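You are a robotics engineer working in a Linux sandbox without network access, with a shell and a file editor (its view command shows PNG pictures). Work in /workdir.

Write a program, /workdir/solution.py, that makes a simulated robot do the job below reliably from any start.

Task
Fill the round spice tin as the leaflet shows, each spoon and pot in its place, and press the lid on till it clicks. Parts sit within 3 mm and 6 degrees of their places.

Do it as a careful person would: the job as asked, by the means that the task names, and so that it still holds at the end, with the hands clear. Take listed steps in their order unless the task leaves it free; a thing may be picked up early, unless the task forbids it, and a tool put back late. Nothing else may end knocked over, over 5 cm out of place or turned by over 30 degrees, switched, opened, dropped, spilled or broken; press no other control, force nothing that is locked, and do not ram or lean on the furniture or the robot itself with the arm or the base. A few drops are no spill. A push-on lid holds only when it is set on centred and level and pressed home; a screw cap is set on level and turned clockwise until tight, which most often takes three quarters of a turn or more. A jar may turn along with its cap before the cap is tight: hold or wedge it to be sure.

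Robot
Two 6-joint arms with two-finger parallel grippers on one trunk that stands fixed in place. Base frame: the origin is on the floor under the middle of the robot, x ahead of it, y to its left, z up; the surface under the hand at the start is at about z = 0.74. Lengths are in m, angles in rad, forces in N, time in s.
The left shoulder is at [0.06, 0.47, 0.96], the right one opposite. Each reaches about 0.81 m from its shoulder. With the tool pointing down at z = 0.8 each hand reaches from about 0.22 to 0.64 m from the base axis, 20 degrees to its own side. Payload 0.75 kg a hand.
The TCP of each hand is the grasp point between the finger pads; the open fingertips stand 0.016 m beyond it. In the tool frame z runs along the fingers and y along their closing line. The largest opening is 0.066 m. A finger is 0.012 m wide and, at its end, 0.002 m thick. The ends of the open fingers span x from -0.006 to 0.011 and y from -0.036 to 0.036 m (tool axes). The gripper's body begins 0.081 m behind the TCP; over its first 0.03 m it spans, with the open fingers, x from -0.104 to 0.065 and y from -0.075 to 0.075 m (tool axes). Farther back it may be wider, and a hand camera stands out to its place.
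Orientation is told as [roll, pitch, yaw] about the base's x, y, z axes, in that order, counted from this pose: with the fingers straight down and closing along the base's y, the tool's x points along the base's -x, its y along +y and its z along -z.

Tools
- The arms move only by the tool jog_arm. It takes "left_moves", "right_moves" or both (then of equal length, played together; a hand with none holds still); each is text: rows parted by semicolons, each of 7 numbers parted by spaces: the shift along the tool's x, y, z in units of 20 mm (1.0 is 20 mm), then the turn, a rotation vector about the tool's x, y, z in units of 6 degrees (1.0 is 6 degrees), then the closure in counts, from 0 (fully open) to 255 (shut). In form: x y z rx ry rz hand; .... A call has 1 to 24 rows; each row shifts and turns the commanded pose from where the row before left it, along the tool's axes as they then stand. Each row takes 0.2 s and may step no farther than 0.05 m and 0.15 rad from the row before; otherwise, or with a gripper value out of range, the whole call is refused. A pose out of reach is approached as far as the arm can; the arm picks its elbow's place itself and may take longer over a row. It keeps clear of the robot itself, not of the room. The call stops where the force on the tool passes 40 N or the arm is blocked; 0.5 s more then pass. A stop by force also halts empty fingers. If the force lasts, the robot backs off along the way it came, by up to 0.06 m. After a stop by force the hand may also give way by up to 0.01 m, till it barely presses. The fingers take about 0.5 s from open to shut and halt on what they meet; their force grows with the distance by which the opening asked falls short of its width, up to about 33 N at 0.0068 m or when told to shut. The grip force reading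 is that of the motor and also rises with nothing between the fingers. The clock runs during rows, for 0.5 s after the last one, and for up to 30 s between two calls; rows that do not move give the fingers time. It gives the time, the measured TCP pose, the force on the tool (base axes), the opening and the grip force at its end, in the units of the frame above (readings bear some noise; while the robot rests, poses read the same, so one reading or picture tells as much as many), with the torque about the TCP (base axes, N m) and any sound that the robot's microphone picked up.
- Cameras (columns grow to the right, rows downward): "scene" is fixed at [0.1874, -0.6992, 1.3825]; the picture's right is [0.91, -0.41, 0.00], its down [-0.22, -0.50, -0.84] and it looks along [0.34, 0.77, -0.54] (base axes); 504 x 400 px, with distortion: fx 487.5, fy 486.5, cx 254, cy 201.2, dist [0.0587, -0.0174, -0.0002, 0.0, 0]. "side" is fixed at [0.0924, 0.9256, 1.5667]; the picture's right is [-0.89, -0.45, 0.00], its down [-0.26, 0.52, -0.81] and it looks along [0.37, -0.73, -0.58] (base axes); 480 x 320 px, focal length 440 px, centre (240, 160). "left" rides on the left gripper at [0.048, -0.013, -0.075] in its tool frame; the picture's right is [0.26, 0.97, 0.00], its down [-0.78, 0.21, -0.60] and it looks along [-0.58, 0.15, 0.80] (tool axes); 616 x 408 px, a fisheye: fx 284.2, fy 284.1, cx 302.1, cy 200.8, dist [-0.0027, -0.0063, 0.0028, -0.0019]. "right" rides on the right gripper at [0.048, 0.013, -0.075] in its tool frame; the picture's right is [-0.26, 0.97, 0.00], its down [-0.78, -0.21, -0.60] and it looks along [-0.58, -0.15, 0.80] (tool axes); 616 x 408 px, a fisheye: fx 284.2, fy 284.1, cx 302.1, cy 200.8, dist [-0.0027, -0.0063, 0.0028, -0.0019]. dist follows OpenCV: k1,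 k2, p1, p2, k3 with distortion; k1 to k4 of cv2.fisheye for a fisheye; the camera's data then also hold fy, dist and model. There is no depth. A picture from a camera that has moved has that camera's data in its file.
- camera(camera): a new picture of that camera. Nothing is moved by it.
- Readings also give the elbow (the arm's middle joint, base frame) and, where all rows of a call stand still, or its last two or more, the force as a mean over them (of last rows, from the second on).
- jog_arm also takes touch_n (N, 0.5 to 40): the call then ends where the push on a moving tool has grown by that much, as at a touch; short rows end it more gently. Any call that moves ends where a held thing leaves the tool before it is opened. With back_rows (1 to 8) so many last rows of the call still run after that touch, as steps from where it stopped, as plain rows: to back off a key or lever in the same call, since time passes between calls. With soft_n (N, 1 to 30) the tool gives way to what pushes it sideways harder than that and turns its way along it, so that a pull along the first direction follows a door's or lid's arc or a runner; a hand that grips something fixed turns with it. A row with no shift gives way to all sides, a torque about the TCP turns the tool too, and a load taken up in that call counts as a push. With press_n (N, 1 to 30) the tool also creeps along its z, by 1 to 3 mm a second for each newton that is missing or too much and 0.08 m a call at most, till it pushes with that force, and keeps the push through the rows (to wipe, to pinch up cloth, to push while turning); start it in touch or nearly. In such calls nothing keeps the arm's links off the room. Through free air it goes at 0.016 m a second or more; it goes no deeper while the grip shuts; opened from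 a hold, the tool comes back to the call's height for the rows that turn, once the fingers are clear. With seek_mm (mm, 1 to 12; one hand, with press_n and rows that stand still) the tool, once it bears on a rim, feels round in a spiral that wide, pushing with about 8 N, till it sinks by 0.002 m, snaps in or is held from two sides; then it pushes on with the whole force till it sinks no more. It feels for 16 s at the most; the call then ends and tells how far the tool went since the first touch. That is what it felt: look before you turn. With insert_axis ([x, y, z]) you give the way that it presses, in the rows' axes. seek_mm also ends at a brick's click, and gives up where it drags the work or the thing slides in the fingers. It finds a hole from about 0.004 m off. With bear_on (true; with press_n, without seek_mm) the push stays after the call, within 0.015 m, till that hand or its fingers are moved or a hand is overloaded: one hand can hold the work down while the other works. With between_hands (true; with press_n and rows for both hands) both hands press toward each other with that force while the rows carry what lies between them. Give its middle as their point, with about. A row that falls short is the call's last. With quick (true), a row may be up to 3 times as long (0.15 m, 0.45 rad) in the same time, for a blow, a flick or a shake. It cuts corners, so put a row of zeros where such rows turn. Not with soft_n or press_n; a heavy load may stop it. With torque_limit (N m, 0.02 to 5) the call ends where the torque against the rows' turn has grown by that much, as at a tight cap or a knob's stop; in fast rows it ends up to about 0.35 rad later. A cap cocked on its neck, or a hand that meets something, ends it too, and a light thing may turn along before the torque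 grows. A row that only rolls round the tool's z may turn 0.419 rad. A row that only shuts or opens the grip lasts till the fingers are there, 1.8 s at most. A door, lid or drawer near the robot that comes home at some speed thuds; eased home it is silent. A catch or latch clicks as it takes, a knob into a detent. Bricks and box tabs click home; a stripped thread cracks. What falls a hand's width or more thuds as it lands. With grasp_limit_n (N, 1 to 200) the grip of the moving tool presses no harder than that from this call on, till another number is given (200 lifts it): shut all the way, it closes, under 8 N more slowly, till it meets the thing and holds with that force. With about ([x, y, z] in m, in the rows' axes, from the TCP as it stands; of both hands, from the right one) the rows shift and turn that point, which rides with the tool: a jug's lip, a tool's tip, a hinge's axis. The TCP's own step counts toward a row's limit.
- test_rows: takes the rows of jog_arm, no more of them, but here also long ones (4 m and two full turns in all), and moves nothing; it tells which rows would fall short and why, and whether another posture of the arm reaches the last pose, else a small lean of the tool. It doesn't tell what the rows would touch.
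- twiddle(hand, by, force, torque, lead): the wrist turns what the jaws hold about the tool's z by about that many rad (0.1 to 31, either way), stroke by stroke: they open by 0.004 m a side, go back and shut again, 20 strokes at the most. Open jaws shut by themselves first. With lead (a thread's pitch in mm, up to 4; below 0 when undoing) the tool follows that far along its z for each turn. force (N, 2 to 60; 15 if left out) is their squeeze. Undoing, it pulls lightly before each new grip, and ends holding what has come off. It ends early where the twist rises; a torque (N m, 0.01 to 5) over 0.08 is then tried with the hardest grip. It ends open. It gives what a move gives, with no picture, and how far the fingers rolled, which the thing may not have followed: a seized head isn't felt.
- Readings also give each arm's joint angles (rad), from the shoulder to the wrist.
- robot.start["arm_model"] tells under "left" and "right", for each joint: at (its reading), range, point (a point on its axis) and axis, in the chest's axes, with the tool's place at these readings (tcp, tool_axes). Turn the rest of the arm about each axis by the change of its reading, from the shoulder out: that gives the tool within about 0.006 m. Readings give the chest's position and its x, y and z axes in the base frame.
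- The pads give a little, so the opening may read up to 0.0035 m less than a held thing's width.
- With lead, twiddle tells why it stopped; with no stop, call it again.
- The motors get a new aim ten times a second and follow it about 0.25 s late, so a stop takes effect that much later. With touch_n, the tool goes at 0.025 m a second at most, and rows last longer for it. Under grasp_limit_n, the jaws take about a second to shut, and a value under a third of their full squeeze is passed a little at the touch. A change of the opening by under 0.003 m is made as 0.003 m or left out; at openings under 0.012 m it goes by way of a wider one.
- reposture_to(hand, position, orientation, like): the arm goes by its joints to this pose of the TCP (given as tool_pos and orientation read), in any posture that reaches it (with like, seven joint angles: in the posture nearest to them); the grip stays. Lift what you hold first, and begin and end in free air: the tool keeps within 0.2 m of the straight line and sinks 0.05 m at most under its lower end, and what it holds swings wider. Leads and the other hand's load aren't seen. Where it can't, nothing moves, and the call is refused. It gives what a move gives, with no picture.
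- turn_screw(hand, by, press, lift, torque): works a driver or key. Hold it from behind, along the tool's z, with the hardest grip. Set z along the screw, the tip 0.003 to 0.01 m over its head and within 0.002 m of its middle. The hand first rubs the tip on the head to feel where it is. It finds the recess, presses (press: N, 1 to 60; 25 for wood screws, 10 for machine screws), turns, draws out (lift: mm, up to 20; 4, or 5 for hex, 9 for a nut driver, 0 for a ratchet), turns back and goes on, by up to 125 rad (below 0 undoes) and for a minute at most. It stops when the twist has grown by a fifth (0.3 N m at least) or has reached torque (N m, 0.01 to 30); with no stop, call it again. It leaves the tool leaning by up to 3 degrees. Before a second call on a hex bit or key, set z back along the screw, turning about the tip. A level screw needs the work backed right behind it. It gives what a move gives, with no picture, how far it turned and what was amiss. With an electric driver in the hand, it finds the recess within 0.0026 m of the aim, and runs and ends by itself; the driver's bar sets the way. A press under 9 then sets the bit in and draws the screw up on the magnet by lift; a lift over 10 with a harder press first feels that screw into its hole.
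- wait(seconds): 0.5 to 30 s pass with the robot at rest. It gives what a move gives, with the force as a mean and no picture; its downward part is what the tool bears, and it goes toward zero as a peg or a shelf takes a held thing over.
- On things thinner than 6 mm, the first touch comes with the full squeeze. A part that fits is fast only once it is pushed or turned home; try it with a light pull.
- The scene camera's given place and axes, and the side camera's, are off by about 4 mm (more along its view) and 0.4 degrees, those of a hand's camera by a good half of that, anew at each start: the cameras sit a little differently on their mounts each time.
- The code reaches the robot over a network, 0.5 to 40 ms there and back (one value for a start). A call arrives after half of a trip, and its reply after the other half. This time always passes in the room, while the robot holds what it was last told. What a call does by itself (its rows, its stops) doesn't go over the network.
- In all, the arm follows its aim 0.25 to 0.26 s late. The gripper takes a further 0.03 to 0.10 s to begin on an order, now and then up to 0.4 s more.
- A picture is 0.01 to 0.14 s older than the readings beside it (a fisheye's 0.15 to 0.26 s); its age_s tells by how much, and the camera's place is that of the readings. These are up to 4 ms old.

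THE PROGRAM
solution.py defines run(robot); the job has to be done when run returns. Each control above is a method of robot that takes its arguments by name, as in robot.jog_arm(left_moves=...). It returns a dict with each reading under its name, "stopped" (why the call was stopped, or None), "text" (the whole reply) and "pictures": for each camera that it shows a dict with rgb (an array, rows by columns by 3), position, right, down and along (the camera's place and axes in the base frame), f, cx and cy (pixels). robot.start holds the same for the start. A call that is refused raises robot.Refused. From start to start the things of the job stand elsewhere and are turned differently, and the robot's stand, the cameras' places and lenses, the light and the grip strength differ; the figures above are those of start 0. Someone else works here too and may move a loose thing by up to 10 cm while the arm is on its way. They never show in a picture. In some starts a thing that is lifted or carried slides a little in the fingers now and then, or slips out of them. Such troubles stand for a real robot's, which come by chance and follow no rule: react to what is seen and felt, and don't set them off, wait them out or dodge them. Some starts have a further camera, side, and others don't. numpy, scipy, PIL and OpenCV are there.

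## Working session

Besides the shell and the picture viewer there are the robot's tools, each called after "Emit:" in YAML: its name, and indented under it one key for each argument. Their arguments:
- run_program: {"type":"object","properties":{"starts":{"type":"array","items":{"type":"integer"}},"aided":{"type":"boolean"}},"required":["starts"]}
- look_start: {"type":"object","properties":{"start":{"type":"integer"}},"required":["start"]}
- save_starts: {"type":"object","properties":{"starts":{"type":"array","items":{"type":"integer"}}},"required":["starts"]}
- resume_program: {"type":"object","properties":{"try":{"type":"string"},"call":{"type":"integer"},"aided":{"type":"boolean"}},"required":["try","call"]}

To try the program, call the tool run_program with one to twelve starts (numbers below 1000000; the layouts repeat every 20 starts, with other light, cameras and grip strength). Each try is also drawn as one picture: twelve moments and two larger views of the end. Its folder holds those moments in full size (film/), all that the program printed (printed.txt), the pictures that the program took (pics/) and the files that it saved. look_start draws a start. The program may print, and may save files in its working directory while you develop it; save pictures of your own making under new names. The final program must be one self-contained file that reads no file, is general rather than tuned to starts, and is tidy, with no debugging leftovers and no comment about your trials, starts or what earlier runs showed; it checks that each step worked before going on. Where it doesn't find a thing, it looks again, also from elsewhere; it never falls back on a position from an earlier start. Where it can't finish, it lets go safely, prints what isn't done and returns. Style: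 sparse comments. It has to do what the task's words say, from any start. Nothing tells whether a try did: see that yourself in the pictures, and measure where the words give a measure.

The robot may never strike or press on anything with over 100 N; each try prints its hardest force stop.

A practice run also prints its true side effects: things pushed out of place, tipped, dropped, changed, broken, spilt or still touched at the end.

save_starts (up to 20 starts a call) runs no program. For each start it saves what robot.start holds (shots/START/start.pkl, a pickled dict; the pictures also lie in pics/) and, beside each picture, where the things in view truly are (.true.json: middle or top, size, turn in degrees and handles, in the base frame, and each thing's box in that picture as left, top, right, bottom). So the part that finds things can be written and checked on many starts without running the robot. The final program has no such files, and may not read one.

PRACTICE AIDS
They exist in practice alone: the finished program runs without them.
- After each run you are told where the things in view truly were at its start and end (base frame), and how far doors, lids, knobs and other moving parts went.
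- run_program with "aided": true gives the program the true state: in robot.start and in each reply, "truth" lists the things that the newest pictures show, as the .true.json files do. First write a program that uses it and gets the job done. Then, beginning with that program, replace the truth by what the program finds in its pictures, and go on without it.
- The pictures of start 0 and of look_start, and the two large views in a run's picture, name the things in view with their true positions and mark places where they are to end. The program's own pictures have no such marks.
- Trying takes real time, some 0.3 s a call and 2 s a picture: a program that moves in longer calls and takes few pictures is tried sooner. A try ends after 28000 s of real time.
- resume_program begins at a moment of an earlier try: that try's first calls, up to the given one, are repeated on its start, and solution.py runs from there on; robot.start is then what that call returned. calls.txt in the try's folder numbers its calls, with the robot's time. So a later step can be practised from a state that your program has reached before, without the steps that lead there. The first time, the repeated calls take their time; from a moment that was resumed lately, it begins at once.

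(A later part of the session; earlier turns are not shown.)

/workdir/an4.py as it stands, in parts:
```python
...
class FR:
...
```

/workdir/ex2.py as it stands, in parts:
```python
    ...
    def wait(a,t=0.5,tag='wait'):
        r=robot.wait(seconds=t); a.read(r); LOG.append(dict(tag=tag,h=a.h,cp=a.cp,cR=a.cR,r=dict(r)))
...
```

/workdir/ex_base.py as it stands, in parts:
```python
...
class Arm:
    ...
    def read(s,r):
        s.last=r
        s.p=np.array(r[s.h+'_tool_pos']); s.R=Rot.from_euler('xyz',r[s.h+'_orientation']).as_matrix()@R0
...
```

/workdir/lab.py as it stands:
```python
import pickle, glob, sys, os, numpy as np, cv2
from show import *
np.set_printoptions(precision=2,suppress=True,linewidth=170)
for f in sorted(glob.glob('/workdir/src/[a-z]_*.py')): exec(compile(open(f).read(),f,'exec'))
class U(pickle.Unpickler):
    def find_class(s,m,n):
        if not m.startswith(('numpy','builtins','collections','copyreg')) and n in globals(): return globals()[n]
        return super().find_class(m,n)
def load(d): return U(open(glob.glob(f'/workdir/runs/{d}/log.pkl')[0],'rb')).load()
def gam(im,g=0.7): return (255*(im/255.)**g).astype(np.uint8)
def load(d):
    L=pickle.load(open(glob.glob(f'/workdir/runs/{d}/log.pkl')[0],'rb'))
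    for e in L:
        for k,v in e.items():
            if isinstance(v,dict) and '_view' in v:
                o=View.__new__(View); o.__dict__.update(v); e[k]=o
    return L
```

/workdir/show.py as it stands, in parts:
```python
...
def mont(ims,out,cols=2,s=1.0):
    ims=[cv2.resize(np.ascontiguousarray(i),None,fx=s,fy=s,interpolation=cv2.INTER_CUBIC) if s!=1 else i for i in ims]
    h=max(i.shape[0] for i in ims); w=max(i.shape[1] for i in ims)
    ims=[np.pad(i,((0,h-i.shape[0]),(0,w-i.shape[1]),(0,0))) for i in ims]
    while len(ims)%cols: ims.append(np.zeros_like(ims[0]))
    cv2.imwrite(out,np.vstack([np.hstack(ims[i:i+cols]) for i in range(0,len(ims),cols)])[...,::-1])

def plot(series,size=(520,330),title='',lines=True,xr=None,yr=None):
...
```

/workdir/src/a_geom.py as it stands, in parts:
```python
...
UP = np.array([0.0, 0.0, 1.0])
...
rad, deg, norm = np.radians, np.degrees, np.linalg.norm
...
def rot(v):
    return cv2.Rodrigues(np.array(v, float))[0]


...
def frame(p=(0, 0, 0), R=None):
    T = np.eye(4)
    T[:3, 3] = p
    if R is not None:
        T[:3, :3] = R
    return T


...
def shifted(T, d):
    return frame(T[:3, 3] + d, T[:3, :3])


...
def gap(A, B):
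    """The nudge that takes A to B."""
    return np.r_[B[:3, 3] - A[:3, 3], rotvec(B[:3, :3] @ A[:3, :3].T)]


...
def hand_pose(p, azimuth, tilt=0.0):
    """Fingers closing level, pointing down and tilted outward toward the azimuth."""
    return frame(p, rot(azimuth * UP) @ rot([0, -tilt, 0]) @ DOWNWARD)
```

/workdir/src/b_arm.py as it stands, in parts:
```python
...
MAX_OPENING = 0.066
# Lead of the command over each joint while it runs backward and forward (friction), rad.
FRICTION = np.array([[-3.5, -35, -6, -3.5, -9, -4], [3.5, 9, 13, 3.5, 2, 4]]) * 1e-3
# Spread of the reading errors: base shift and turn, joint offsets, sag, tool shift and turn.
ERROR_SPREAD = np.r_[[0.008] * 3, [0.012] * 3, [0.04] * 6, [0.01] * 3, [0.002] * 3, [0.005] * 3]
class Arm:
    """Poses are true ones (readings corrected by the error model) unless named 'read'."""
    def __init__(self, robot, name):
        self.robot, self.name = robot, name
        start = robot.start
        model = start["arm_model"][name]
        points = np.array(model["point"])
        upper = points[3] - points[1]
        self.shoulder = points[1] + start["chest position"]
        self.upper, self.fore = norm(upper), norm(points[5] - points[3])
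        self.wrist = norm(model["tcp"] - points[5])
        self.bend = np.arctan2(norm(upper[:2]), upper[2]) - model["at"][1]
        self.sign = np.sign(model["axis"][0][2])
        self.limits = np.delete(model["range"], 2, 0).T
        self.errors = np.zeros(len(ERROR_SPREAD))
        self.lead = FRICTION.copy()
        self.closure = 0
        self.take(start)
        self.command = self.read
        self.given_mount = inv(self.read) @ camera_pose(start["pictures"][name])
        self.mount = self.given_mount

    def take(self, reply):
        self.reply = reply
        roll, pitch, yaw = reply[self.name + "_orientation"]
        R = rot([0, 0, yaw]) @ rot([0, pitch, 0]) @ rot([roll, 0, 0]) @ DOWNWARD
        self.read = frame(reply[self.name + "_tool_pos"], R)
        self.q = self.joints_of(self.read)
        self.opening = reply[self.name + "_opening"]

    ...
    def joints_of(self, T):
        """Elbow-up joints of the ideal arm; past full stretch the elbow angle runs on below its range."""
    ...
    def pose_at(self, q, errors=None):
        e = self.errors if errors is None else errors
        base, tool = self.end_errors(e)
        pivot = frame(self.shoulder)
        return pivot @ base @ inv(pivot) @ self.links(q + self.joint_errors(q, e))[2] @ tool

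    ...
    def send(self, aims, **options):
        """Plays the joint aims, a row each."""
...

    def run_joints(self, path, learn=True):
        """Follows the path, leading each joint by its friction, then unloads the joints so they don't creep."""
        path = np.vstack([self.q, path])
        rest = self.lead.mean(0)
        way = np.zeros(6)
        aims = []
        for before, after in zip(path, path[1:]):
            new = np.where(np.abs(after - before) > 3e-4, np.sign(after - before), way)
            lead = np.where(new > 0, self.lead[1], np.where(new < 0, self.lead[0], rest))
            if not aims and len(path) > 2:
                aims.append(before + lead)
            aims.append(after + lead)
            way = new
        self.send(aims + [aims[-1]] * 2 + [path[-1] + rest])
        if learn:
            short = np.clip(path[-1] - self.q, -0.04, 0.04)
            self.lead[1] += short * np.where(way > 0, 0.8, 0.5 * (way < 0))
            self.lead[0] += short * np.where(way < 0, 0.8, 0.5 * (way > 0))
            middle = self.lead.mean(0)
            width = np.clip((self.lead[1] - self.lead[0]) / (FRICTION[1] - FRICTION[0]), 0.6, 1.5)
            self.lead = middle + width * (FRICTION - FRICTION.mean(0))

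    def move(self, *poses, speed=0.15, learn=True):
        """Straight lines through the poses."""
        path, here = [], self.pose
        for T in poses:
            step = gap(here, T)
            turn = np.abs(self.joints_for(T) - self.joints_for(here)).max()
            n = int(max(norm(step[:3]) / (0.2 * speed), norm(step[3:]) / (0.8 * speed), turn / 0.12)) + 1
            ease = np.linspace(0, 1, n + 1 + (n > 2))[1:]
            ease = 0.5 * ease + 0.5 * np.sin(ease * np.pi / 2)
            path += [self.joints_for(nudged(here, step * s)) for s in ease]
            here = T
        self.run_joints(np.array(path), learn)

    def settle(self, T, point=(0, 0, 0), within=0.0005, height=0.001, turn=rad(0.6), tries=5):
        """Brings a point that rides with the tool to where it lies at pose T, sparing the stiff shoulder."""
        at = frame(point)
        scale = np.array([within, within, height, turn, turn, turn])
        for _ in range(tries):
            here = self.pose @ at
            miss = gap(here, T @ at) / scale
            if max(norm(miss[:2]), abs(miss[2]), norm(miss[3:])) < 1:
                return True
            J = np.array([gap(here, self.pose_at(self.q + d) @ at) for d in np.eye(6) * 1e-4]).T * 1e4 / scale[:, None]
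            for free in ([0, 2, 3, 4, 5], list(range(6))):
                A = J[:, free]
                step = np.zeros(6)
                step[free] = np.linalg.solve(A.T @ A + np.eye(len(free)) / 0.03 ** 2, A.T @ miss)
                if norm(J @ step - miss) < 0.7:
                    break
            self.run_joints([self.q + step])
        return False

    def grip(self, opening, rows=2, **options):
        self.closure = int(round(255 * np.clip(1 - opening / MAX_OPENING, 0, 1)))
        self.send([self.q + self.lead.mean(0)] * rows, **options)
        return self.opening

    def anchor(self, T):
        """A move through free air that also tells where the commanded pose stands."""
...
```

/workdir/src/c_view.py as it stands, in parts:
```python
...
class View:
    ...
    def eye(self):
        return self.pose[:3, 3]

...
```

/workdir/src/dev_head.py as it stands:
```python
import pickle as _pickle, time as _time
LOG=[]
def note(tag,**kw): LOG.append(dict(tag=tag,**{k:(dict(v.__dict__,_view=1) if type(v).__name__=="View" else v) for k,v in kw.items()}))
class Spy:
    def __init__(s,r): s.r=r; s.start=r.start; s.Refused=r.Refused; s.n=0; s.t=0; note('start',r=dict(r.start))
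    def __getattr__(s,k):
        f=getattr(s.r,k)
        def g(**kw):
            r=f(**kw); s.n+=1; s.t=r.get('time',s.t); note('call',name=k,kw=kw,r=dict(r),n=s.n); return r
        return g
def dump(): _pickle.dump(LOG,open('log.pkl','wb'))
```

View /workdir/v/id.png

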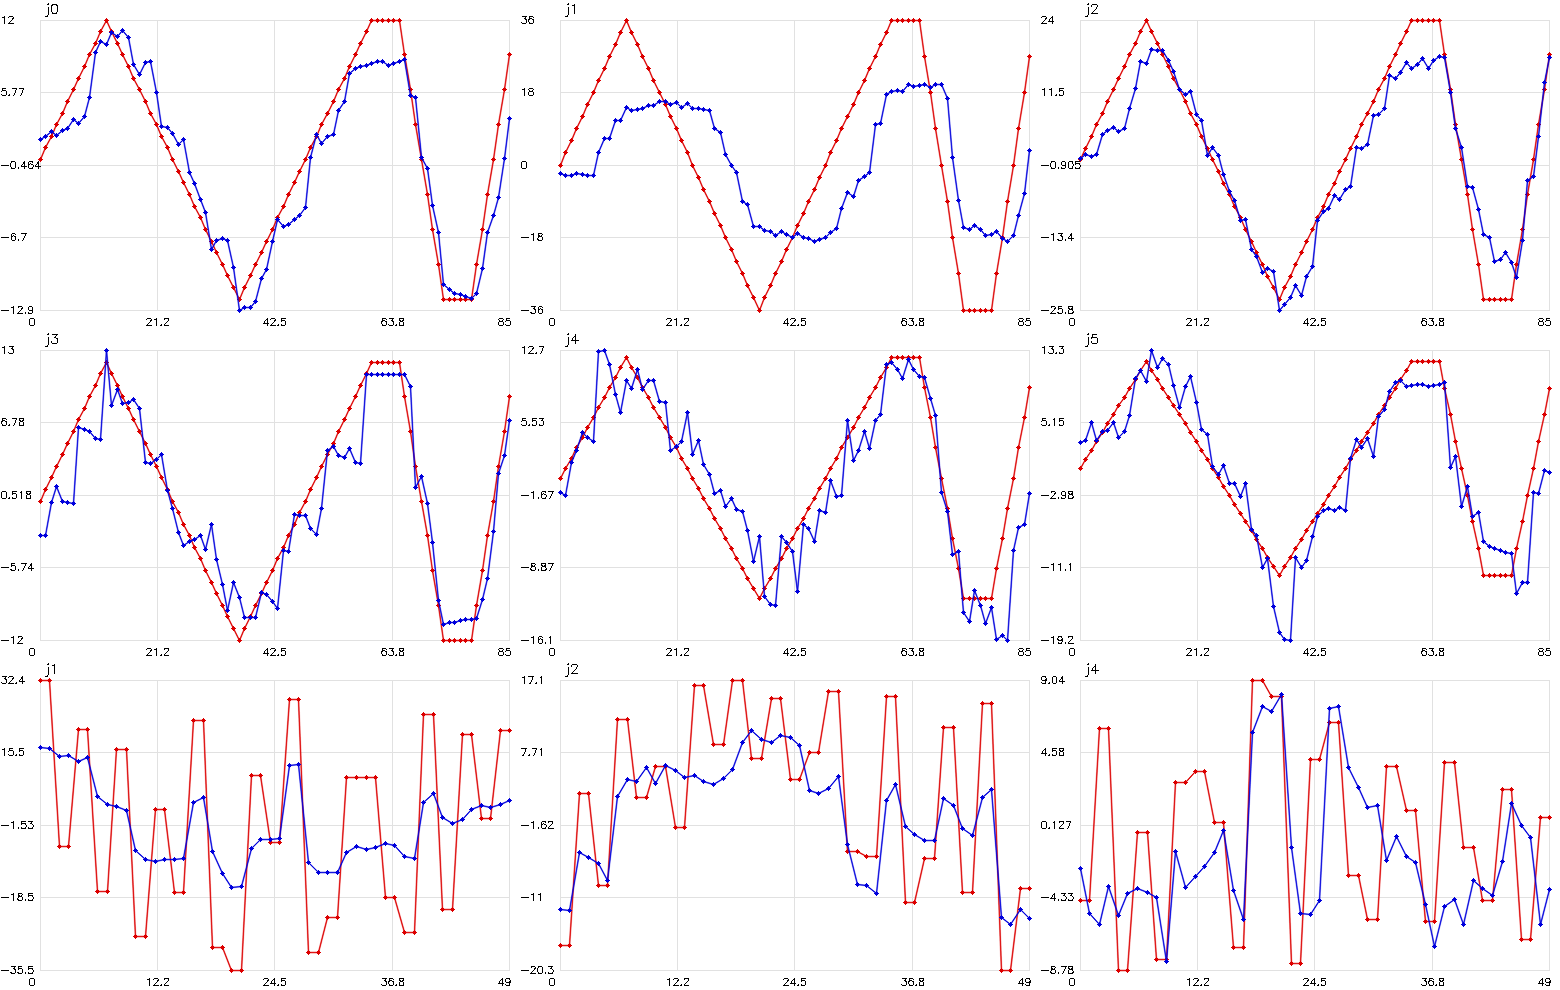

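```bash
cd /workdir && cat > an6.py <<'E'
from lab import *
from an4 import FR
L=load('006_start0'); q0=[e for e in L if e['tag']=='q0'][0]['q0']; a=Arm(FR(L[0]['r']),'right')
I=[e for e in L if e['tag']=='id']
C=(np.array([e['c'] for e in I])-q0)*1e3; Q=(np.array([e['q'] for e in I])-q0)*1e3
QJ=(np.array([np.delete(e['r']['right_joint angles'],2) for e in I])-q0)*1e3
print('pose-derived minus joint reading: mean',(Q-QJ).mean(0),'sd',(Q-QJ).std(0))
n=sum(e['kind']=='tri' for e in I)
print('same: change sd pose',(Q[n+1::2]-Q[n::2]).std(0),'joint',(QJ[n+1::2]-QJ[n::2]).std(0))
ims=[]
for j in range(6):
    x=C[n::2,j]-QJ[n-1:-1:2,j]; y=QJ[n::2,j]-QJ[n-1:-1:2,j]
    ims.append(plot([(x,y,False)],title='j%d moved vs push'%j))
ims+=[plot([(np.arange(n),C[:n,j]),(np.arange(n),QJ[:n,j]-QJ[:n,j].mean())],title='j%d'%j) for j in (0,3,4)]
mont(ims,'v/id.png',3,1)
for e in I[56:66]: print(e['r']['right_joint angles'],e['r']['right_tool_pos'],e['r']['right_orientation'],e['r']['time'])
E
python3 an6.py
```

```text
pose-derived minus joint reading: mean [ 0.18  0.16  0.33  0.03 -1.3   0.89] sd [0.69 0.78 0.98 0.99 1.08 1.17]
same: change sd pose [0.83 1.31 1.82 1.11 1.77 1.51] joint [1.01 1.45 1.77 1.   1.15 0.84]
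[0.778, 0.471, 0.0, 1.494, 0.007, 1.038, -0.005] [0.4105, -0.1225, 0.8866] [0.006, -0.138, 0.78] 44.4
[0.778, 0.483, 0.0, 1.494, 0.007, 1.04, -0.005] [0.4096, -0.1234, 0.8809] [0.005, -0.124, 0.78] 45.2
[0.778, 0.483, 0.0, 1.496, 0.007, 1.04, -0.005] [0.4092, -0.1237, 0.8804] [0.005, -0.122, 0.78] 45.9
[0.78, 0.492, 0.0, 1.496, 0.012, 1.047, -0.005] [0.4067, -0.1242, 0.8762] [0.012, -0.108, 0.777] 46.6
[0.78, 0.492, 0.0, 1.496, 0.012, 1.045, -0.005] [0.4068, -0.124, 0.8761] [0.012, -0.108, 0.777] 47.3
[0.78, 0.492, 0.0, 1.497, 0.014, 1.045, -0.005] [0.4067, -0.124, 0.8759] [0.012, -0.108, 0.777] 48.0
[0.78, 0.492, 0.0, 1.497, 0.014, 1.045, -0.005] [0.4066, -0.1241, 0.8757] [0.012, -0.108, 0.777] 48.7
[0.78, 0.492, 0.0, 1.497, 0.014, 1.045, -0.005] [0.4067, -0.1242, 0.8753] [0.012, -0.106, 0.777] 49.4
[0.78, 0.492, 0.0, 1.497, 0.014, 1.045, -0.005] [0.4065, -0.1243, 0.8751] [0.012, -0.106, 0.777] 50.1
[0.78, 0.492, 0.0, 1.499, 0.014, 1.045, -0.005] [0.4064, -0.1243, 0.8749] [0.012, -0.106, 0.777] 50.8
```

View /workdir/v/id.png

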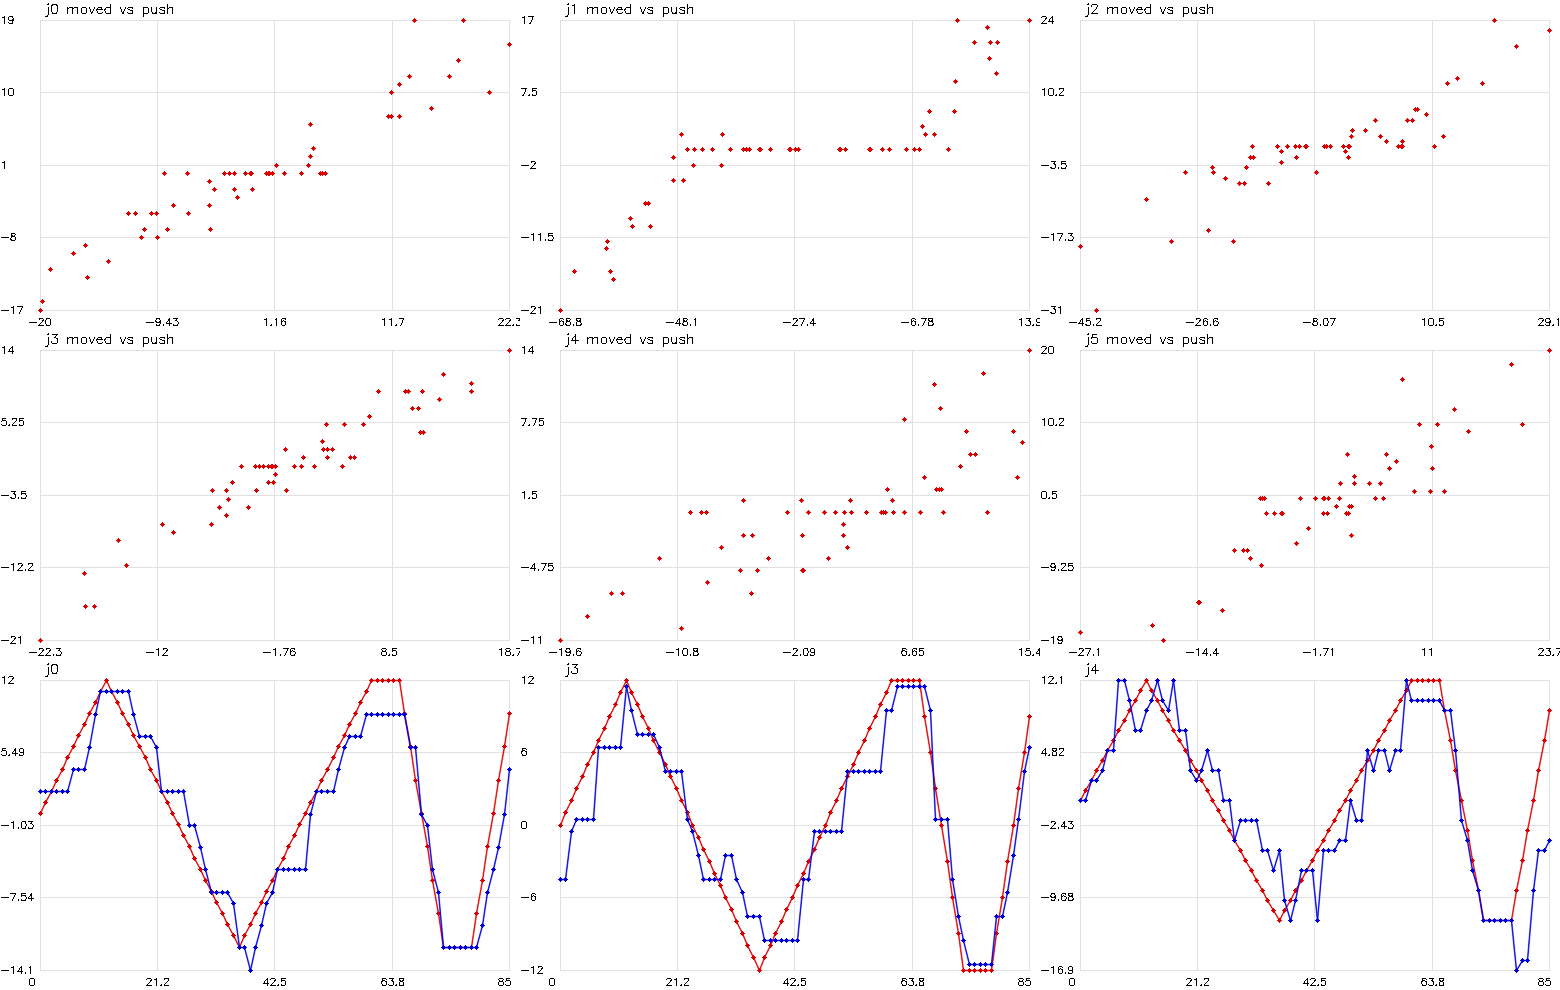

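```bash
cd /workdir && cat > ex4.py <<'E'
def run(robot):
    robot=Spy(robot); R=Arm(robot,'right'); rng=np.random.default_rng(1)
    try:
        R.anchor(hand_pose([0.36,-0.25,1.02],0))
        T0=hand_pose([0.42,-0.12,0.90],rad(45),rad(10)); R.move(T0)
        for name,amp,nrow,opt in (('0',0,1,{}),('1um',1e-6,1,{}),('30um',3e-5,1,{}),('.2mm',2e-4,1,{}),('1mm',1e-3,1,{}),('.2mmx8',2e-4,8,{}),('.2touch',2e-4,1,dict(touch_n=30))):
            for k in range(16):
                rows=';'.join('%.7f 0 0 0 0 0 0'%(amp/0.02*(-1)**(k+i)) for i in range(nrow))
                R.take(robot.jog_arm(right_moves=rows,**opt)); note('id',kind=name,q=R.q.copy(),r=R.reply)
        for name,amp,opt in (('ramp.04',4e-5,{}),('ramp.1',1e-4,{}),('ramp.1t',1e-4,dict(touch_n=30))):
            for k in range(16):
                rows=';'.join(['0 %.7f 0 0 0 0 0'%(amp/0.02*(1 if k<8 else -1))]*12)
                R.take(robot.jog_arm(right_moves=rows,**opt)); note('id',kind=name,q=R.q.copy(),r=R.reply)
    finally: dump()
E
cat src/dev_head.py src/a_geom.py src/b_arm.py src/c_view.py ex4.py > solution.py
cat > an6.py <<'E'
from lab import *
np.set_printoptions(precision=1,formatter={'float':lambda x:'%5.1f'%x})
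L=load(sys.argv[1]); I=[e for e in L if e['tag']=='id']
for k in dict.fromkeys(e['kind'] for e in I):
    E=[e['r'] for e in I if e['kind']==k]
    Q=np.array([np.delete(r['right_joint angles'],2) for r in E])*1e3; P=np.array([r['right_tool_pos'] for r in E])*1e3
    P=(P-P[0])@rot([0,0,rad(45)])
    print(k,'dq sd',np.diff(Q,axis=0).std(0),'dp sd',np.diff(P,axis=0).std(0),'dt',(E[-1]['time']-E[0]['time'])/15)
    print('   y',P[:,1]); print('   x',P[:,0])
E
```

```text
(no output)
```

Emit:
run_program:
  starts: [0]

```text
start 0: the program ran to its end; ended at 244 s after 162 calls; force stops 0; side effects: none; picture: runs/007_start0/film.png
truly, at the start (base frame, m): spice tin middle [0.422, -0.116, 0.762], turned -85.0 degrees; salt pot middle [0.403, 0.117, 0.767], turned 82.0 degrees; chilli pot middle [0.502, 0.047, 0.767], turned 90.0 degrees; turmeric pot middle [0.304, 0.123, 0.767], turned 108.0 degrees; cardamom pot middle [0.294, 0.043, 0.767], turned 87.0 degrees; cumin pot middle [0.556, 0.143, 0.767], turned 91.0 degrees; pepper pot middle [0.403, 0.04, 0.767], turned 110.0 degrees; coriander pot middle [0.486, 0.147, 0.767], turned 85.0 degrees; spice spoon middle [0.65, 0.121, 0.779], turned -86.0 degrees; spice spoon middle [0.655, 0.051, 0.779], turned -86.0 degrees; spice tin lid middle [0.668, -0.134, 0.772], turned 91.0 degrees; mister pump middle [0.409, 0.215, 0.817], turned -90.0 degrees; mister cap middle [0.33, 0.225, 0.765], turned 90.0 degrees; spray button middle [0.33, 0.288, 0.756], turned -90.0 degrees; mister bottle middle [0.39, 0.362, 0.81], turned -90.0 degrees; mister collar middle [0.41, 0.28, 0.76], turned 90.0 degrees
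truly, at the end (base frame, m): spice tin middle [0.422, -0.116, 0.762], turned -85.0 degrees; salt pot middle [0.403, 0.117, 0.767], turned 82.0 degrees; chilli pot middle [0.502, 0.047, 0.767], turned 90.0 degrees; turmeric pot middle [0.304, 0.123, 0.767], turned 108.0 degrees; cardamom pot middle [0.294, 0.043, 0.767], turned 87.0 degrees; cumin pot middle [0.556, 0.143, 0.767], turned 91.0 degrees; pepper pot middle [0.403, 0.04, 0.767], turned 110.0 degrees; coriander pot middle [0.486, 0.147, 0.767], turned 85.0 degrees; spice spoon middle [0.65, 0.121, 0.779], turned -86.0 degrees; spice spoon middle [0.655, 0.051, 0.779], turned -86.0 degrees; spice tin lid middle [0.668, -0.134, 0.772], turned 91.0 degrees; kulfi cone middle [0.426, -0.319, 0.764], turned -90.0 degrees; mister pump middle [0.409, 0.215, 0.817], turned -90.0 degrees; cone lid middle [0.317, -0.33, 0.75], turned 90.0 degrees; kulfi cone middle [0.568, -0.319, 0.764], turned -90.0 degrees; cone rest middle [0.425, -0.355, 0.746], turned -90.0 degrees
```

```bash
cd /workdir && python3 an6.py 007_start0
```

```text
0 dq sd [  0.0   0.0   0.2   0.0   0.2   0.0] dp sd [  0.0   0.1   0.1] dt 0.7
   y [  0.0   0.0   0.0  -0.1  -0.1  -0.1  -0.1  -0.3  -0.3  -0.2  -0.2  -0.2  -0.2  -0.2  -0.2  -0.2]
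   x [  0.0   0.0   0.0   0.1   0.1   0.1   0.1   0.1   0.1   0.2   0.2   0.2   0.2   0.2   0.2   0.2]
1um dq sd [  0.0   0.5   0.0   0.0   0.5   0.0] dp sd [  0.0   0.0   0.1] dt 0.7066666666666667
   y [  0.0  -0.1  -0.1   0.1   0.1   0.1   0.1   0.1   0.1   0.1   0.1   0.1   0.1   0.1   0.1   0.1]
   x [  0.0  -0.1  -0.1  -0.2  -0.2  -0.2  -0.2  -0.2  -0.2  -0.2  -0.2  -0.2  -0.2  -0.2  -0.2  -0.2]
30um dq sd [  0.0   0.0   0.0   0.0   0.0   0.0] dp sd [  0.0   0.1   0.0] dt 0.7000000000000003
   y [  0.0   0.0   0.0   0.0   0.0   0.0   0.0   0.1   0.3   0.3   0.3   0.3   0.3   0.3   0.3   0.3]
   x [  0.0   0.0   0.0   0.0   0.0   0.0   0.0  -0.1  -0.0  -0.0  -0.0  -0.0  -0.0  -0.0  -0.0  -0.0]
.2mm dq sd [  0.5   0.0   0.7   0.5   0.5   0.7] dp sd [  0.1   0.2   0.1] dt 0.7
   y [  0.0  -0.1  -0.1  -0.8  -0.9  -0.9  -0.9  -1.0  -1.0  -1.1  -1.1  -1.2  -1.2  -1.6  -1.7  -1.8]
   x [  0.0   0.1   0.1   0.1   0.2   0.2   0.2   0.3   0.3   0.3   0.3   0.4   0.4   0.6   0.7   0.6]
1mm dq sd [  0.0   0.0   0.5   0.0   0.5   0.0] dp sd [  0.1   0.1   0.1] dt 0.7
   y [  0.0   0.1   0.1   0.1  -0.1   0.0  -0.1   0.0   0.0  -0.1  -0.1  -0.1  -0.2  -0.2  -0.1  -0.2]
   x [  0.0  -0.1  -0.1  -0.1  -0.1   0.0   0.1   0.0   0.0  -0.1  -0.1  -0.1  -0.1  -0.1  -0.1  -0.2]
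.2mmx8 dq sd [  0.0   0.0   0.7   0.0   0.7   0.0] dp sd [  0.1   0.0   0.1] dt 2.1066666666666665
   y [  0.0  -0.0  -0.0   0.0   0.1   0.0   0.0   0.1   0.1   0.1   0.0   0.1   0.1   0.0   0.1   0.1]
   x [  0.0   0.1   0.1   0.3   0.4   0.3   0.3   0.2   0.4   0.4   0.4   0.5   0.5   0.7   0.6   0.8]
.2touch dq sd [  0.0   0.0   0.7   0.0   0.4   0.0] dp sd [  0.0   0.0   0.0] dt 0.7
   y [  0.0   0.0   0.0   0.0   0.0   0.0   0.0   0.0   0.1   0.1  -0.0  -0.1  -0.1  -0.1  -0.1  -0.1]
   x [  0.0   0.0   0.0   0.0   0.0   0.0   0.0   0.0   0.1   0.1   0.1   0.1   0.1   0.1   0.1   0.1]
ramp.04 dq sd [  0.0   0.5   0.0   0.0   0.0   0.2] dp sd [  0.0   0.0   0.0] dt 2.9
   y [  0.0   0.0   0.1   0.1   0.1   0.1   0.1   0.1   0.1   0.1   0.1   0.1   0.1   0.1   0.1   0.1]
   x [  0.0   0.0  -0.1  -0.0  -0.0  -0.0  -0.0  -0.0  -0.0  -0.0  -0.0  -0.0  -0.0  -0.0  -0.0  -0.0]
ramp.1 dq sd [  2.7   0.0   0.4   0.9   0.9   2.8] dp sd [  0.1   1.1   0.2] dt 2.9066666666666663
   y [  0.0   1.2   2.5   2.8   4.4   5.4   6.3   6.8   7.8   7.3   6.5   5.4   4.2   3.0   1.1   0.8]
   x [  0.0  -0.1   0.1   0.2  -0.0  -0.1  -0.2  -0.3  -0.2  -0.1  -0.0  -0.1  -0.2  -0.4  -0.3  -0.2]
ramp.1t dq sd [  2.3   0.5   0.8   0.7   0.6   2.6] dp sd [  0.2   1.2   0.2] dt 2.9
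   y [  0.0  -0.4   1.5   2.0   3.3   4.2   5.4   7.0   7.1   7.1   6.2   4.3   3.0   2.1   0.4  -0.6]
   x [  0.0   0.1   0.1   0.3  -0.0   0.1   0.2   0.5   0.2   0.1   0.0  -0.1  -0.1  -0.4  -0.3  -0.4]
```

```bash
cd /workdir && python3 - <<'E'
import re
s=open('src/b_arm.py').read()
s=s.replace('''# Lead of the command over each joint while it runs backward and forward (friction), rad.
FRICTION = np.array([[-3.5, -35, -6, -3.5, -9, -4], [3.5, 9, 13, 3.5, 2, 4]]) * 1e-3
''','''# A running joint trails its aim by a droop plus or minus its friction, rad.
DROOP = np.array([0, -20, -1, 0, -1, 0]) * 1e-3
FRICTION = np.array([3, 21, 8, 2, 4, 3.5]) * 1e-3
''')
s=s.replace("        self.lead = FRICTION.copy()\n","        self.droop, self.way = DROOP.copy(), np.zeros(6)\n")
a=s.index('    def run_joints'); b=s.index('    def move')
s=s[:a]+'''    def run_joints(self, path, learn=True, **options):
        """Follows the path, leading each joint by its friction; joints that need not move keep their aim."""
        aim, before, aims = self.joints_of(self.command), self.q, []
        moved = np.zeros(6, bool)
        for after in path:
            moving = np.abs(after - before) > 3e-4
            self.way = np.where(moving, np.sign(after - before), self.way)
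            lead = self.droop + self.way * FRICTION
            if not aims and len(path) > 2:
                aims.append(np.where(moving, before + lead, aim))
            aim, before = np.where(moving, after + lead, aim), np.where(moving, after, before)
            aims.append(aim)
            moved |= moving
        self.send(aims + [aim] * self.hold, **options)
        if learn:
            self.droop += self.gain * moved * np.clip(path[-1] - self.q, -0.02, 0.02)

'''+s[b:]
a=s.index('    def settle'); b=s.index('    def grip')
s=s[:a]+'''    def settle(self, T, point=(0, 0, 0), within=0.0005, height=0.0015, turn=rad(1), tries=8):
        """Brings a point that rides with the tool to where it lies at pose T, with as few joints as will do."""
        at = frame(point)
        scale = np.array([within, within, height, turn, turn, turn])
        for _ in range(tries):
            here = self.pose @ at
            miss = gap(here, T @ at) / scale
            if max(norm(miss[:2]), abs(miss[2]), norm(miss[3:])) < 1:
                return True
            J = np.array([gap(here, self.pose_at(self.q + d) @ at) for d in np.eye(6) * 1e-4]).T * 1e4 / scale[:, None]
            for free in ([3], [4], [3, 4], [3, 4, 5], [0, 3, 4, 5], [2, 3, 4, 5], [0, 2, 3, 4, 5], list(range(6))):
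                step = np.zeros(6)
                step[free] = np.linalg.lstsq(J[:, free], miss, rcond=None)[0]
                left = J @ step - miss
                if max(norm(left[:2]) / 0.6, abs(left[2]) / 0.85, norm(left[3:]) / 0.85) < 1:
                    break
            self.run_joints([self.q + step])
        return False

'''+s[b:]
s=s.replace("self.send([self.q + self.lead.mean(0)] * rows, **options)","self.send([self.joints_of(self.command)] * rows, **options)")
open('src/b_arm.py','w').write(s)
E
cat > ex4.py <<'E'
def run(robot):
    robot=Spy(robot); L=Arm(robot,'left'); R=Arm(robot,'right'); rng=np.random.default_rng(1)
    Arm.hold=1; Arm.gain=0.7
    def rep(a,tag,T,n=0): note('res',kind=tag,h=a.name,e=gap(T,a.pose),droop=a.droop.copy(),n=n,cfg=(Arm.hold,Arm.gain))
    try:
        for a,s in ((L,1),(R,-1)): a.anchor(hand_pose([0.36,0.25*s,1.02],0))
        for a,s in ((L,1),(R,-1)):
            for T0 in ([hand_pose([0.36,-0.15,0.88],rad(-64),rad(48))] if s>0 else [hand_pose([0.42,-0.12,0.87],rad(45),rad(15))]):
              for Arm.hold,Arm.gain in ((0,0.7),(1,0.7),(1,0.4)):
                for i in range(6):
                    T=shifted(T0,rng.normal(size=3)*0.01); a.move(shifted(T,0.04*UP),T); rep(a,'move',T); n=robot.n
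                    a.settle(T); rep(a,'settle',T,robot.n-n)
                    T2=shifted(T,-0.007*UP); a.move(T2,speed=0.03); rep(a,'down',T2)
                    a.take(robot.wait(seconds=2.0)); rep(a,'waited',T2)
            a.move(shifted(T0,0.05*UP),hand_pose([0.36,0.25*s,1.02],0))
    finally: dump()
E
cat src/dev_head.py src/a_geom.py src/b_arm.py src/c_view.py ex4.py > solution.py
cat > an3.py <<'E'
from lab import *
np.set_printoptions(precision=1,formatter={'float':lambda x:'%4.1f'%x})
A=[e for d in sorted(glob.glob('runs/'+sys.argv[1])) for e in load(d[5:]) if e['tag']=='res']
for cfg in dict.fromkeys(e['cfg'] for e in A):
  for h in ('left','right'):
    for k in ('move','settle','down','waited'):
        B=[e for e in A if e['h']==h and e['kind']==k and e['cfg']==cfg]; E=np.array([e['e'] for e in B])
        print(cfg,h,k,'xy',norm(E[:,:2],axis=1)*1e3,'z mean %.1f sd %.1f'%(E[:,2].mean()*1e3,E[:,2].std()*1e3),'ang %.2f'%deg(norm(E[:,3:],axis=1).max()),''.join(str(e['n']) for e in B) if k=='settle' else '')
print(np.array([e['droop'] for e in A[::12]])*1e3)
E
```

```text
(no output)
```

Emit:
run_program:
  starts: [0,3]

```text
start 0: the program ran to its end; ended at 350 s after 281 calls; force stops 0; side effects: none; picture: runs/008_start0/film.png
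truly, at the start (base frame, m): spice tin middle [0.422, -0.116, 0.762], turned -85.0 degrees; salt pot middle [0.403, 0.117, 0.767], turned 82.0 degrees; chilli pot middle [0.502, 0.047, 0.767], turned 90.0 degrees; turmeric pot middle [0.304, 0.123, 0.767], turned 108.0 degrees; cardamom pot middle [0.294, 0.043, 0.767], turned 87.0 degrees; cumin pot middle [0.556, 0.143, 0.767], turned 91.0 degrees; pepper pot middle [0.403, 0.04, 0.767], turned 110.0 degrees; coriander pot middle [0.486, 0.147, 0.767], turned 85.0 degrees; spice spoon middle [0.65, 0.121, 0.779], turned -86.0 degrees; spice spoon middle [0.655, 0.051, 0.779], turned -86.0 degrees; spice tin lid middle [0.668, -0.134, 0.772], turned 91.0 degrees; mister pump middle [0.409, 0.215, 0.817], turned -90.0 degrees; mister cap middle [0.33, 0.225, 0.765], turned 90.0 degrees; spray button middle [0.33, 0.288, 0.756], turned -90.0 degrees; mister bottle middle [0.39, 0.362, 0.81], turned -90.0 degrees; mister collar middle [0.41, 0.28, 0.76], turned 90.0 degrees
truly, at the end (base frame, m): spice tin middle [0.422, -0.116, 0.762], turned -85.0 degrees; salt pot middle [0.403, 0.117, 0.767], turned 82.0 degrees; chilli pot middle [0.502, 0.047, 0.767], turned 90.0 degrees; turmeric pot middle [0.304, 0.123, 0.767], turned 108.0 degrees; cardamom pot middle [0.294, 0.043, 0.767], turned 87.0 degrees; cumin pot middle [0.556, 0.143, 0.767], turned 91.0 degrees; pepper pot middle [0.403, 0.04, 0.767], turned 110.0 degrees; coriander pot middle [0.486, 0.147, 0.767], turned 85.0 degrees; spice spoon middle [0.65, 0.121, 0.779], turned -86.0 degrees; spice spoon middle [0.655, 0.051, 0.779], turned -86.0 degrees; spice tin lid middle [0.668, -0.134, 0.772], turned 91.0 degrees; mister pump middle [0.409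, 0.215, 0.817], turned -90.0 degrees; mister bottle middle [0.39, 0.362, 0.81], turned -90.0 degrees; mister cap middle [0.33, 0.225, 0.765], turned 90.0 degrees; mister collar middle [0.41, 0.28, 0.76], turned 90.0 degrees; kulfi cone middle [0.426, -0.319, 0.764], turned -90.0 degrees

start 3: the program ran to its end; ended at 326 s after 252 calls; force stops 0; side effects: none; picture: runs/008_start3/film.png
truly, at the start (base frame, m): spice tin middle [0.411, -0.119, 0.762], turned -78.0 degrees; salt pot middle [0.396, 0.145, 0.767], turned 105.0 degrees; chilli pot middle [0.534, 0.048, 0.767], turned 80.0 degrees; turmeric pot middle [0.301, 0.126, 0.767], turned 86.0 degrees; cardamom pot middle [0.328, 0.047, 0.767], turned 91.0 degrees; cumin pot middle [0.558, 0.143, 0.767], turned 80.0 degrees; pepper pot middle [0.447, 0.046, 0.767], turned 100.0 degrees; coriander pot middle [0.479, 0.141, 0.767], turned 80.0 degrees; spice spoon middle [0.661, 0.125, 0.779], turned -86.0 degrees; spice spoon middle [0.666, 0.055, 0.779], turned -86.0 degrees; spice tin lid middle [0.649, -0.115, 0.772], turned 90.0 degrees; mister pump middle [0.409, 0.215, 0.817], turned -90.0 degrees; mister cap middle [0.33, 0.225, 0.765], turned 90.0 degrees; kulfi cone middle [0.426, -0.319, 0.764], turned -90.0 degrees; spray button middle [0.33, 0.288, 0.756], turned -90.0 degrees; cone lid middle [0.317, -0.33, 0.75], turned 90.0 degrees
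truly, at the end (base frame, m): spice tin middle [0.411, -0.119, 0.762], turned -78.0 degrees; salt pot middle [0.396, 0.145, 0.767], turned 105.0 degrees; chilli pot middle [0.534, 0.048, 0.767], turned 80.0 degrees; turmeric pot middle [0.301, 0.126, 0.767], turned 86.0 degrees; cardamom pot middle [0.328, 0.047, 0.767], turned 91.0 degrees; cumin pot middle [0.558, 0.143, 0.767], turned 80.0 degrees; pepper pot middle [0.447, 0.046, 0.767], turned 100.0 degrees; coriander pot middle [0.479, 0.141, 0.767], turned 80.0 degrees; spice spoon middle [0.661, 0.125, 0.779], turned -86.0 degrees; spice spoon middle [0.666, 0.055, 0.779], turned -86.0 degrees; spice tin lid middle [0.649, -0.115, 0.772], turned 90.0 degrees; mister pump middle [0.409, 0.215, 0.817], turned -90.0 degrees; mister bottle middle [0.39, 0.362, 0.81], turned -90.0 degrees; mister cap middle [0.33, 0.225, 0.765], turned 90.0 degrees; kulfi cone middle [0.426, -0.319, 0.764], turned -90.0 degrees; mister collar middle [0.41, 0.28, 0.76], turned 90.0 degrees
```

```bash
cd /workdir && python3 an3.py '008_start*'
```

```text
(0, 0.7) left move xy [ 4.1  4.3  2.3  0.5  2.3  1.0  3.1  0.9  1.8  1.0  3.7  0.7] z mean -1.1 sd 3.3 ang 0.91 
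(0, 0.7) left settle xy [ 2.6  0.2  0.3  0.5  2.1  0.3  0.4  0.2  0.5  0.5  0.4  0.1] z mean 0.1 sd 2.2 ang 1.06 858086331782
(0, 0.7) left down xy [ 0.9  1.4  1.1  0.9  0.8  0.6  0.6  1.6  2.1  1.4  1.2  1.5] z mean 0.8 sd 2.7 ang 0.95 
(0, 0.7) left waited xy [ 1.2  1.2  0.6  0.3  0.7  0.3  0.4  2.0  2.4  1.2  1.4  1.7] z mean -0.6 sd 2.6 ang 0.73 
(0, 0.7) right move xy [ 4.8  0.8  0.6  1.4  0.7  0.5  2.0  2.1  1.2  0.3  1.9  1.0] z mean -0.7 sd 1.8 ang 0.82 
(0, 0.7) right settle xy [ 0.1  0.8  0.5  0.3  0.4  0.3  0.5  0.3  0.5  0.2  0.4  0.5] z mean -0.2 sd 0.5 ang 0.84 282442273316
(0, 0.7) right down xy [ 1.4  2.3  0.8  0.5  0.9  0.4  0.6  1.5  1.2  1.8  1.4  1.7] z mean -0.1 sd 1.1 ang 0.65 
(0, 0.7) right waited xy [ 1.6  2.8  0.6  0.9  0.6  0.8  0.3  2.0  1.1  2.1  2.0  2.1] z mean -1.1 sd 1.2 ang 0.70 
(1, 0.7) left move xy [ 4.4  1.7  0.6  1.4  0.5  2.5  1.4  0.7  1.9  2.7  2.7  2.2] z mean 0.3 sd 1.1 ang 0.56 
(1, 0.7) left settle xy [ 0.3  0.1  0.3  0.2  0.5  0.4  0.6  0.4  0.4  0.4  0.4  2.2] z mean 0.3 sd 0.7 ang 0.87 884403828328
(1, 0.7) left down xy [ 1.0  0.8  1.0  0.9  0.7  2.0  1.5  1.4  1.5  2.2  0.8  0.6] z mean 0.6 sd 2.0 ang 0.71 
(1, 0.7) left waited xy [ 1.3  1.1  1.0  1.3  0.4  1.8  2.0  1.6  1.8  2.0  0.9  0.4] z mean -0.5 sd 2.0 ang 0.72 
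(1, 0.7) right move xy [ 2.6  1.1  2.6  3.0  0.5  1.5  0.8  0.8  2.3  1.7  1.9  1.7] z mean 0.3 sd 1.3 ang 0.51 
(1, 0.7) right settle xy [ 0.3  0.2  0.4  0.1  0.7  0.3  0.2  0.4  0.3  0.2  0.4  0.3] z mean -0.3 sd 0.7 ang 0.87 261686214712
(1, 0.7) right down xy [ 0.9  0.5  0.7  0.9  0.6  1.2  0.8  1.4  0.8  1.4  0.8  1.8] z mean -0.5 sd 1.1 ang 0.65 
(1, 0.7) right waited xy [ 1.4  0.9  0.8  0.9  0.4  1.4  0.7  1.6  1.2  2.2  1.3  2.3] z mean -1.2 sd 1.0 ang 0.67 
(1, 0.4) left move xy [ 1.6  3.6  3.3  1.7  1.8  2.9  1.4  0.4  0.8  1.5  0.7  0.2] z mean 1.0 sd 1.2 ang 0.65 
(1, 0.4) left settle xy [ 0.4  0.3  1.5  0.3  0.5  0.4  0.3  0.4  0.6  0.5  0.4  0.2] z mean -0.2 sd 0.7 ang 0.94 758426708820
(1, 0.4) left down xy [ 3.3  0.7  1.9  1.7  1.3  0.2  0.5  0.7  0.5  1.1  0.5  0.3] z mean 0.7 sd 1.3 ang 0.47 
(1, 0.4) left waited xy [ 3.4  0.2  1.5  2.1  1.5  0.8  1.0  0.8  0.2  1.3  0.9  0.8] z mean -0.4 sd 1.5 ang 0.56 
(1, 0.4) right move xy [ 0.2  1.6  1.3  1.6  1.4  2.6  0.9  1.0  0.2  0.8  1.7  1.4] z mean 0.0 sd 0.7 ang 0.51 
(1, 0.4) right settle xy [ 0.2  0.1  0.1  0.9  0.4  2.0  0.9  0.2  0.2  0.5  0.0  0.5] z mean -0.5 sd 0.7 ang 1.34 023838860322
(1, 0.4) right down xy [ 1.9  0.2  0.6  0.3  1.5  1.3  0.8  0.8  1.1  0.8  1.2  0.4] z mean -0.2 sd 0.5 ang 0.54 
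(1, 0.4) right waited xy [ 1.9  0.9  0.6  0.6  1.3  1.4  0.5  0.2  1.3  0.8  0.6  0.5] z mean -1.3 sd 0.6 ang 0.51 
[[-3.7 -25.2 -9.4  9.0  1.6 -9.9]
 [ 0.3 -28.9 -8.6  5.0 -3.1 -2.0]
 [-2.0 -38.0  6.2  7.3 -10.5 -7.1]
 [-0.2 -33.1 -5.0  5.7  1.3 -7.0]
 [-3.4 -32.7 -3.9  6.1 -4.1 -6.1]
 [ 2.8 -32.6 -5.5 -4.7 -3.2  4.3]
 [-2.9 -18.7 -9.9  2.6 -3.0 -2.0]
 [-0.7 -25.0 -9.1 -1.5  0.3  0.0]
 [-2.2 -28.8 -2.4  1.5 -2.2 -2.6]
 [-0.9 -20.8 -10.4  1.7 -0.7  1.1]
 [ 0.0 -27.1 -5.0 -0.9 -1.4  0.7]
 [ 1.9 -24.9 -10.0 -0.5  4.7  3.2]
 [ 0.4 -21.8 -9.3 -2.5 -0.5  4.6]
 [ 1.7 -27.9 -4.1 -4.3 -4.0  2.6]
 [-0.4 -23.3 -12.9 -6.2  0.9  8.3]
 [ 0.3 -25.7 -13.9  8.7  5.3 -8.4]
 [ 0.2 -25.0 -10.4  8.0 -1.8 -8.9]
 [-0.1 -25.7 -11.6  1.3  0.0 -1.0]
 [-1.1 -23.8 -3.2  1.6 -2.5 -4.3]
 [-2.8 -24.0 -1.2  2.3 -8.0 -4.8]
 [-1.1 -23.8 -7.1  4.3  0.6 -3.7]
 [ 3.2 -25.2 -4.5 -0.2 -0.2  4.9]
 [ 0.2 -24.7 -5.9  1.4 -0.1  3.1]
 [ 1.0 -27.3 -2.3  0.9 -2.3 -0.9]]
```

```bash
cd /workdir && sed -i 's/DROOP = np.array(\[0, -20, -1, 0, -1, 0\])/DROOP = np.array([0, -25, -6, 0, -1, 0])/; s/\[aim\] \* self.hold/[aim]/; s/self.gain \* moved/0.5 * moved/' src/b_arm.py && cat > an7.py <<'E'
from lab import *
L=load('005_start0'); F=[e for e in L if e['tag']=='fing']
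print([(e['h'],e['v'].opening) for e in F])
mont([gam(e['v'].rgb[:260,60:560]) for e in F if e['h']=='right'][:6],'v/f.png',3,1.2)
E
python3 an7.py
```

```text
[('left', 0.0659), ('left', 0.05), ('left', 0.0329), ('left', 0.0159), ('left', 0.0), ('left', 0.0659), ('right', 0.0659), ('right', 0.05), ('right', 0.0329), ('right', 0.0159), ('right', 0.0), ('right', 0.0659)]
```

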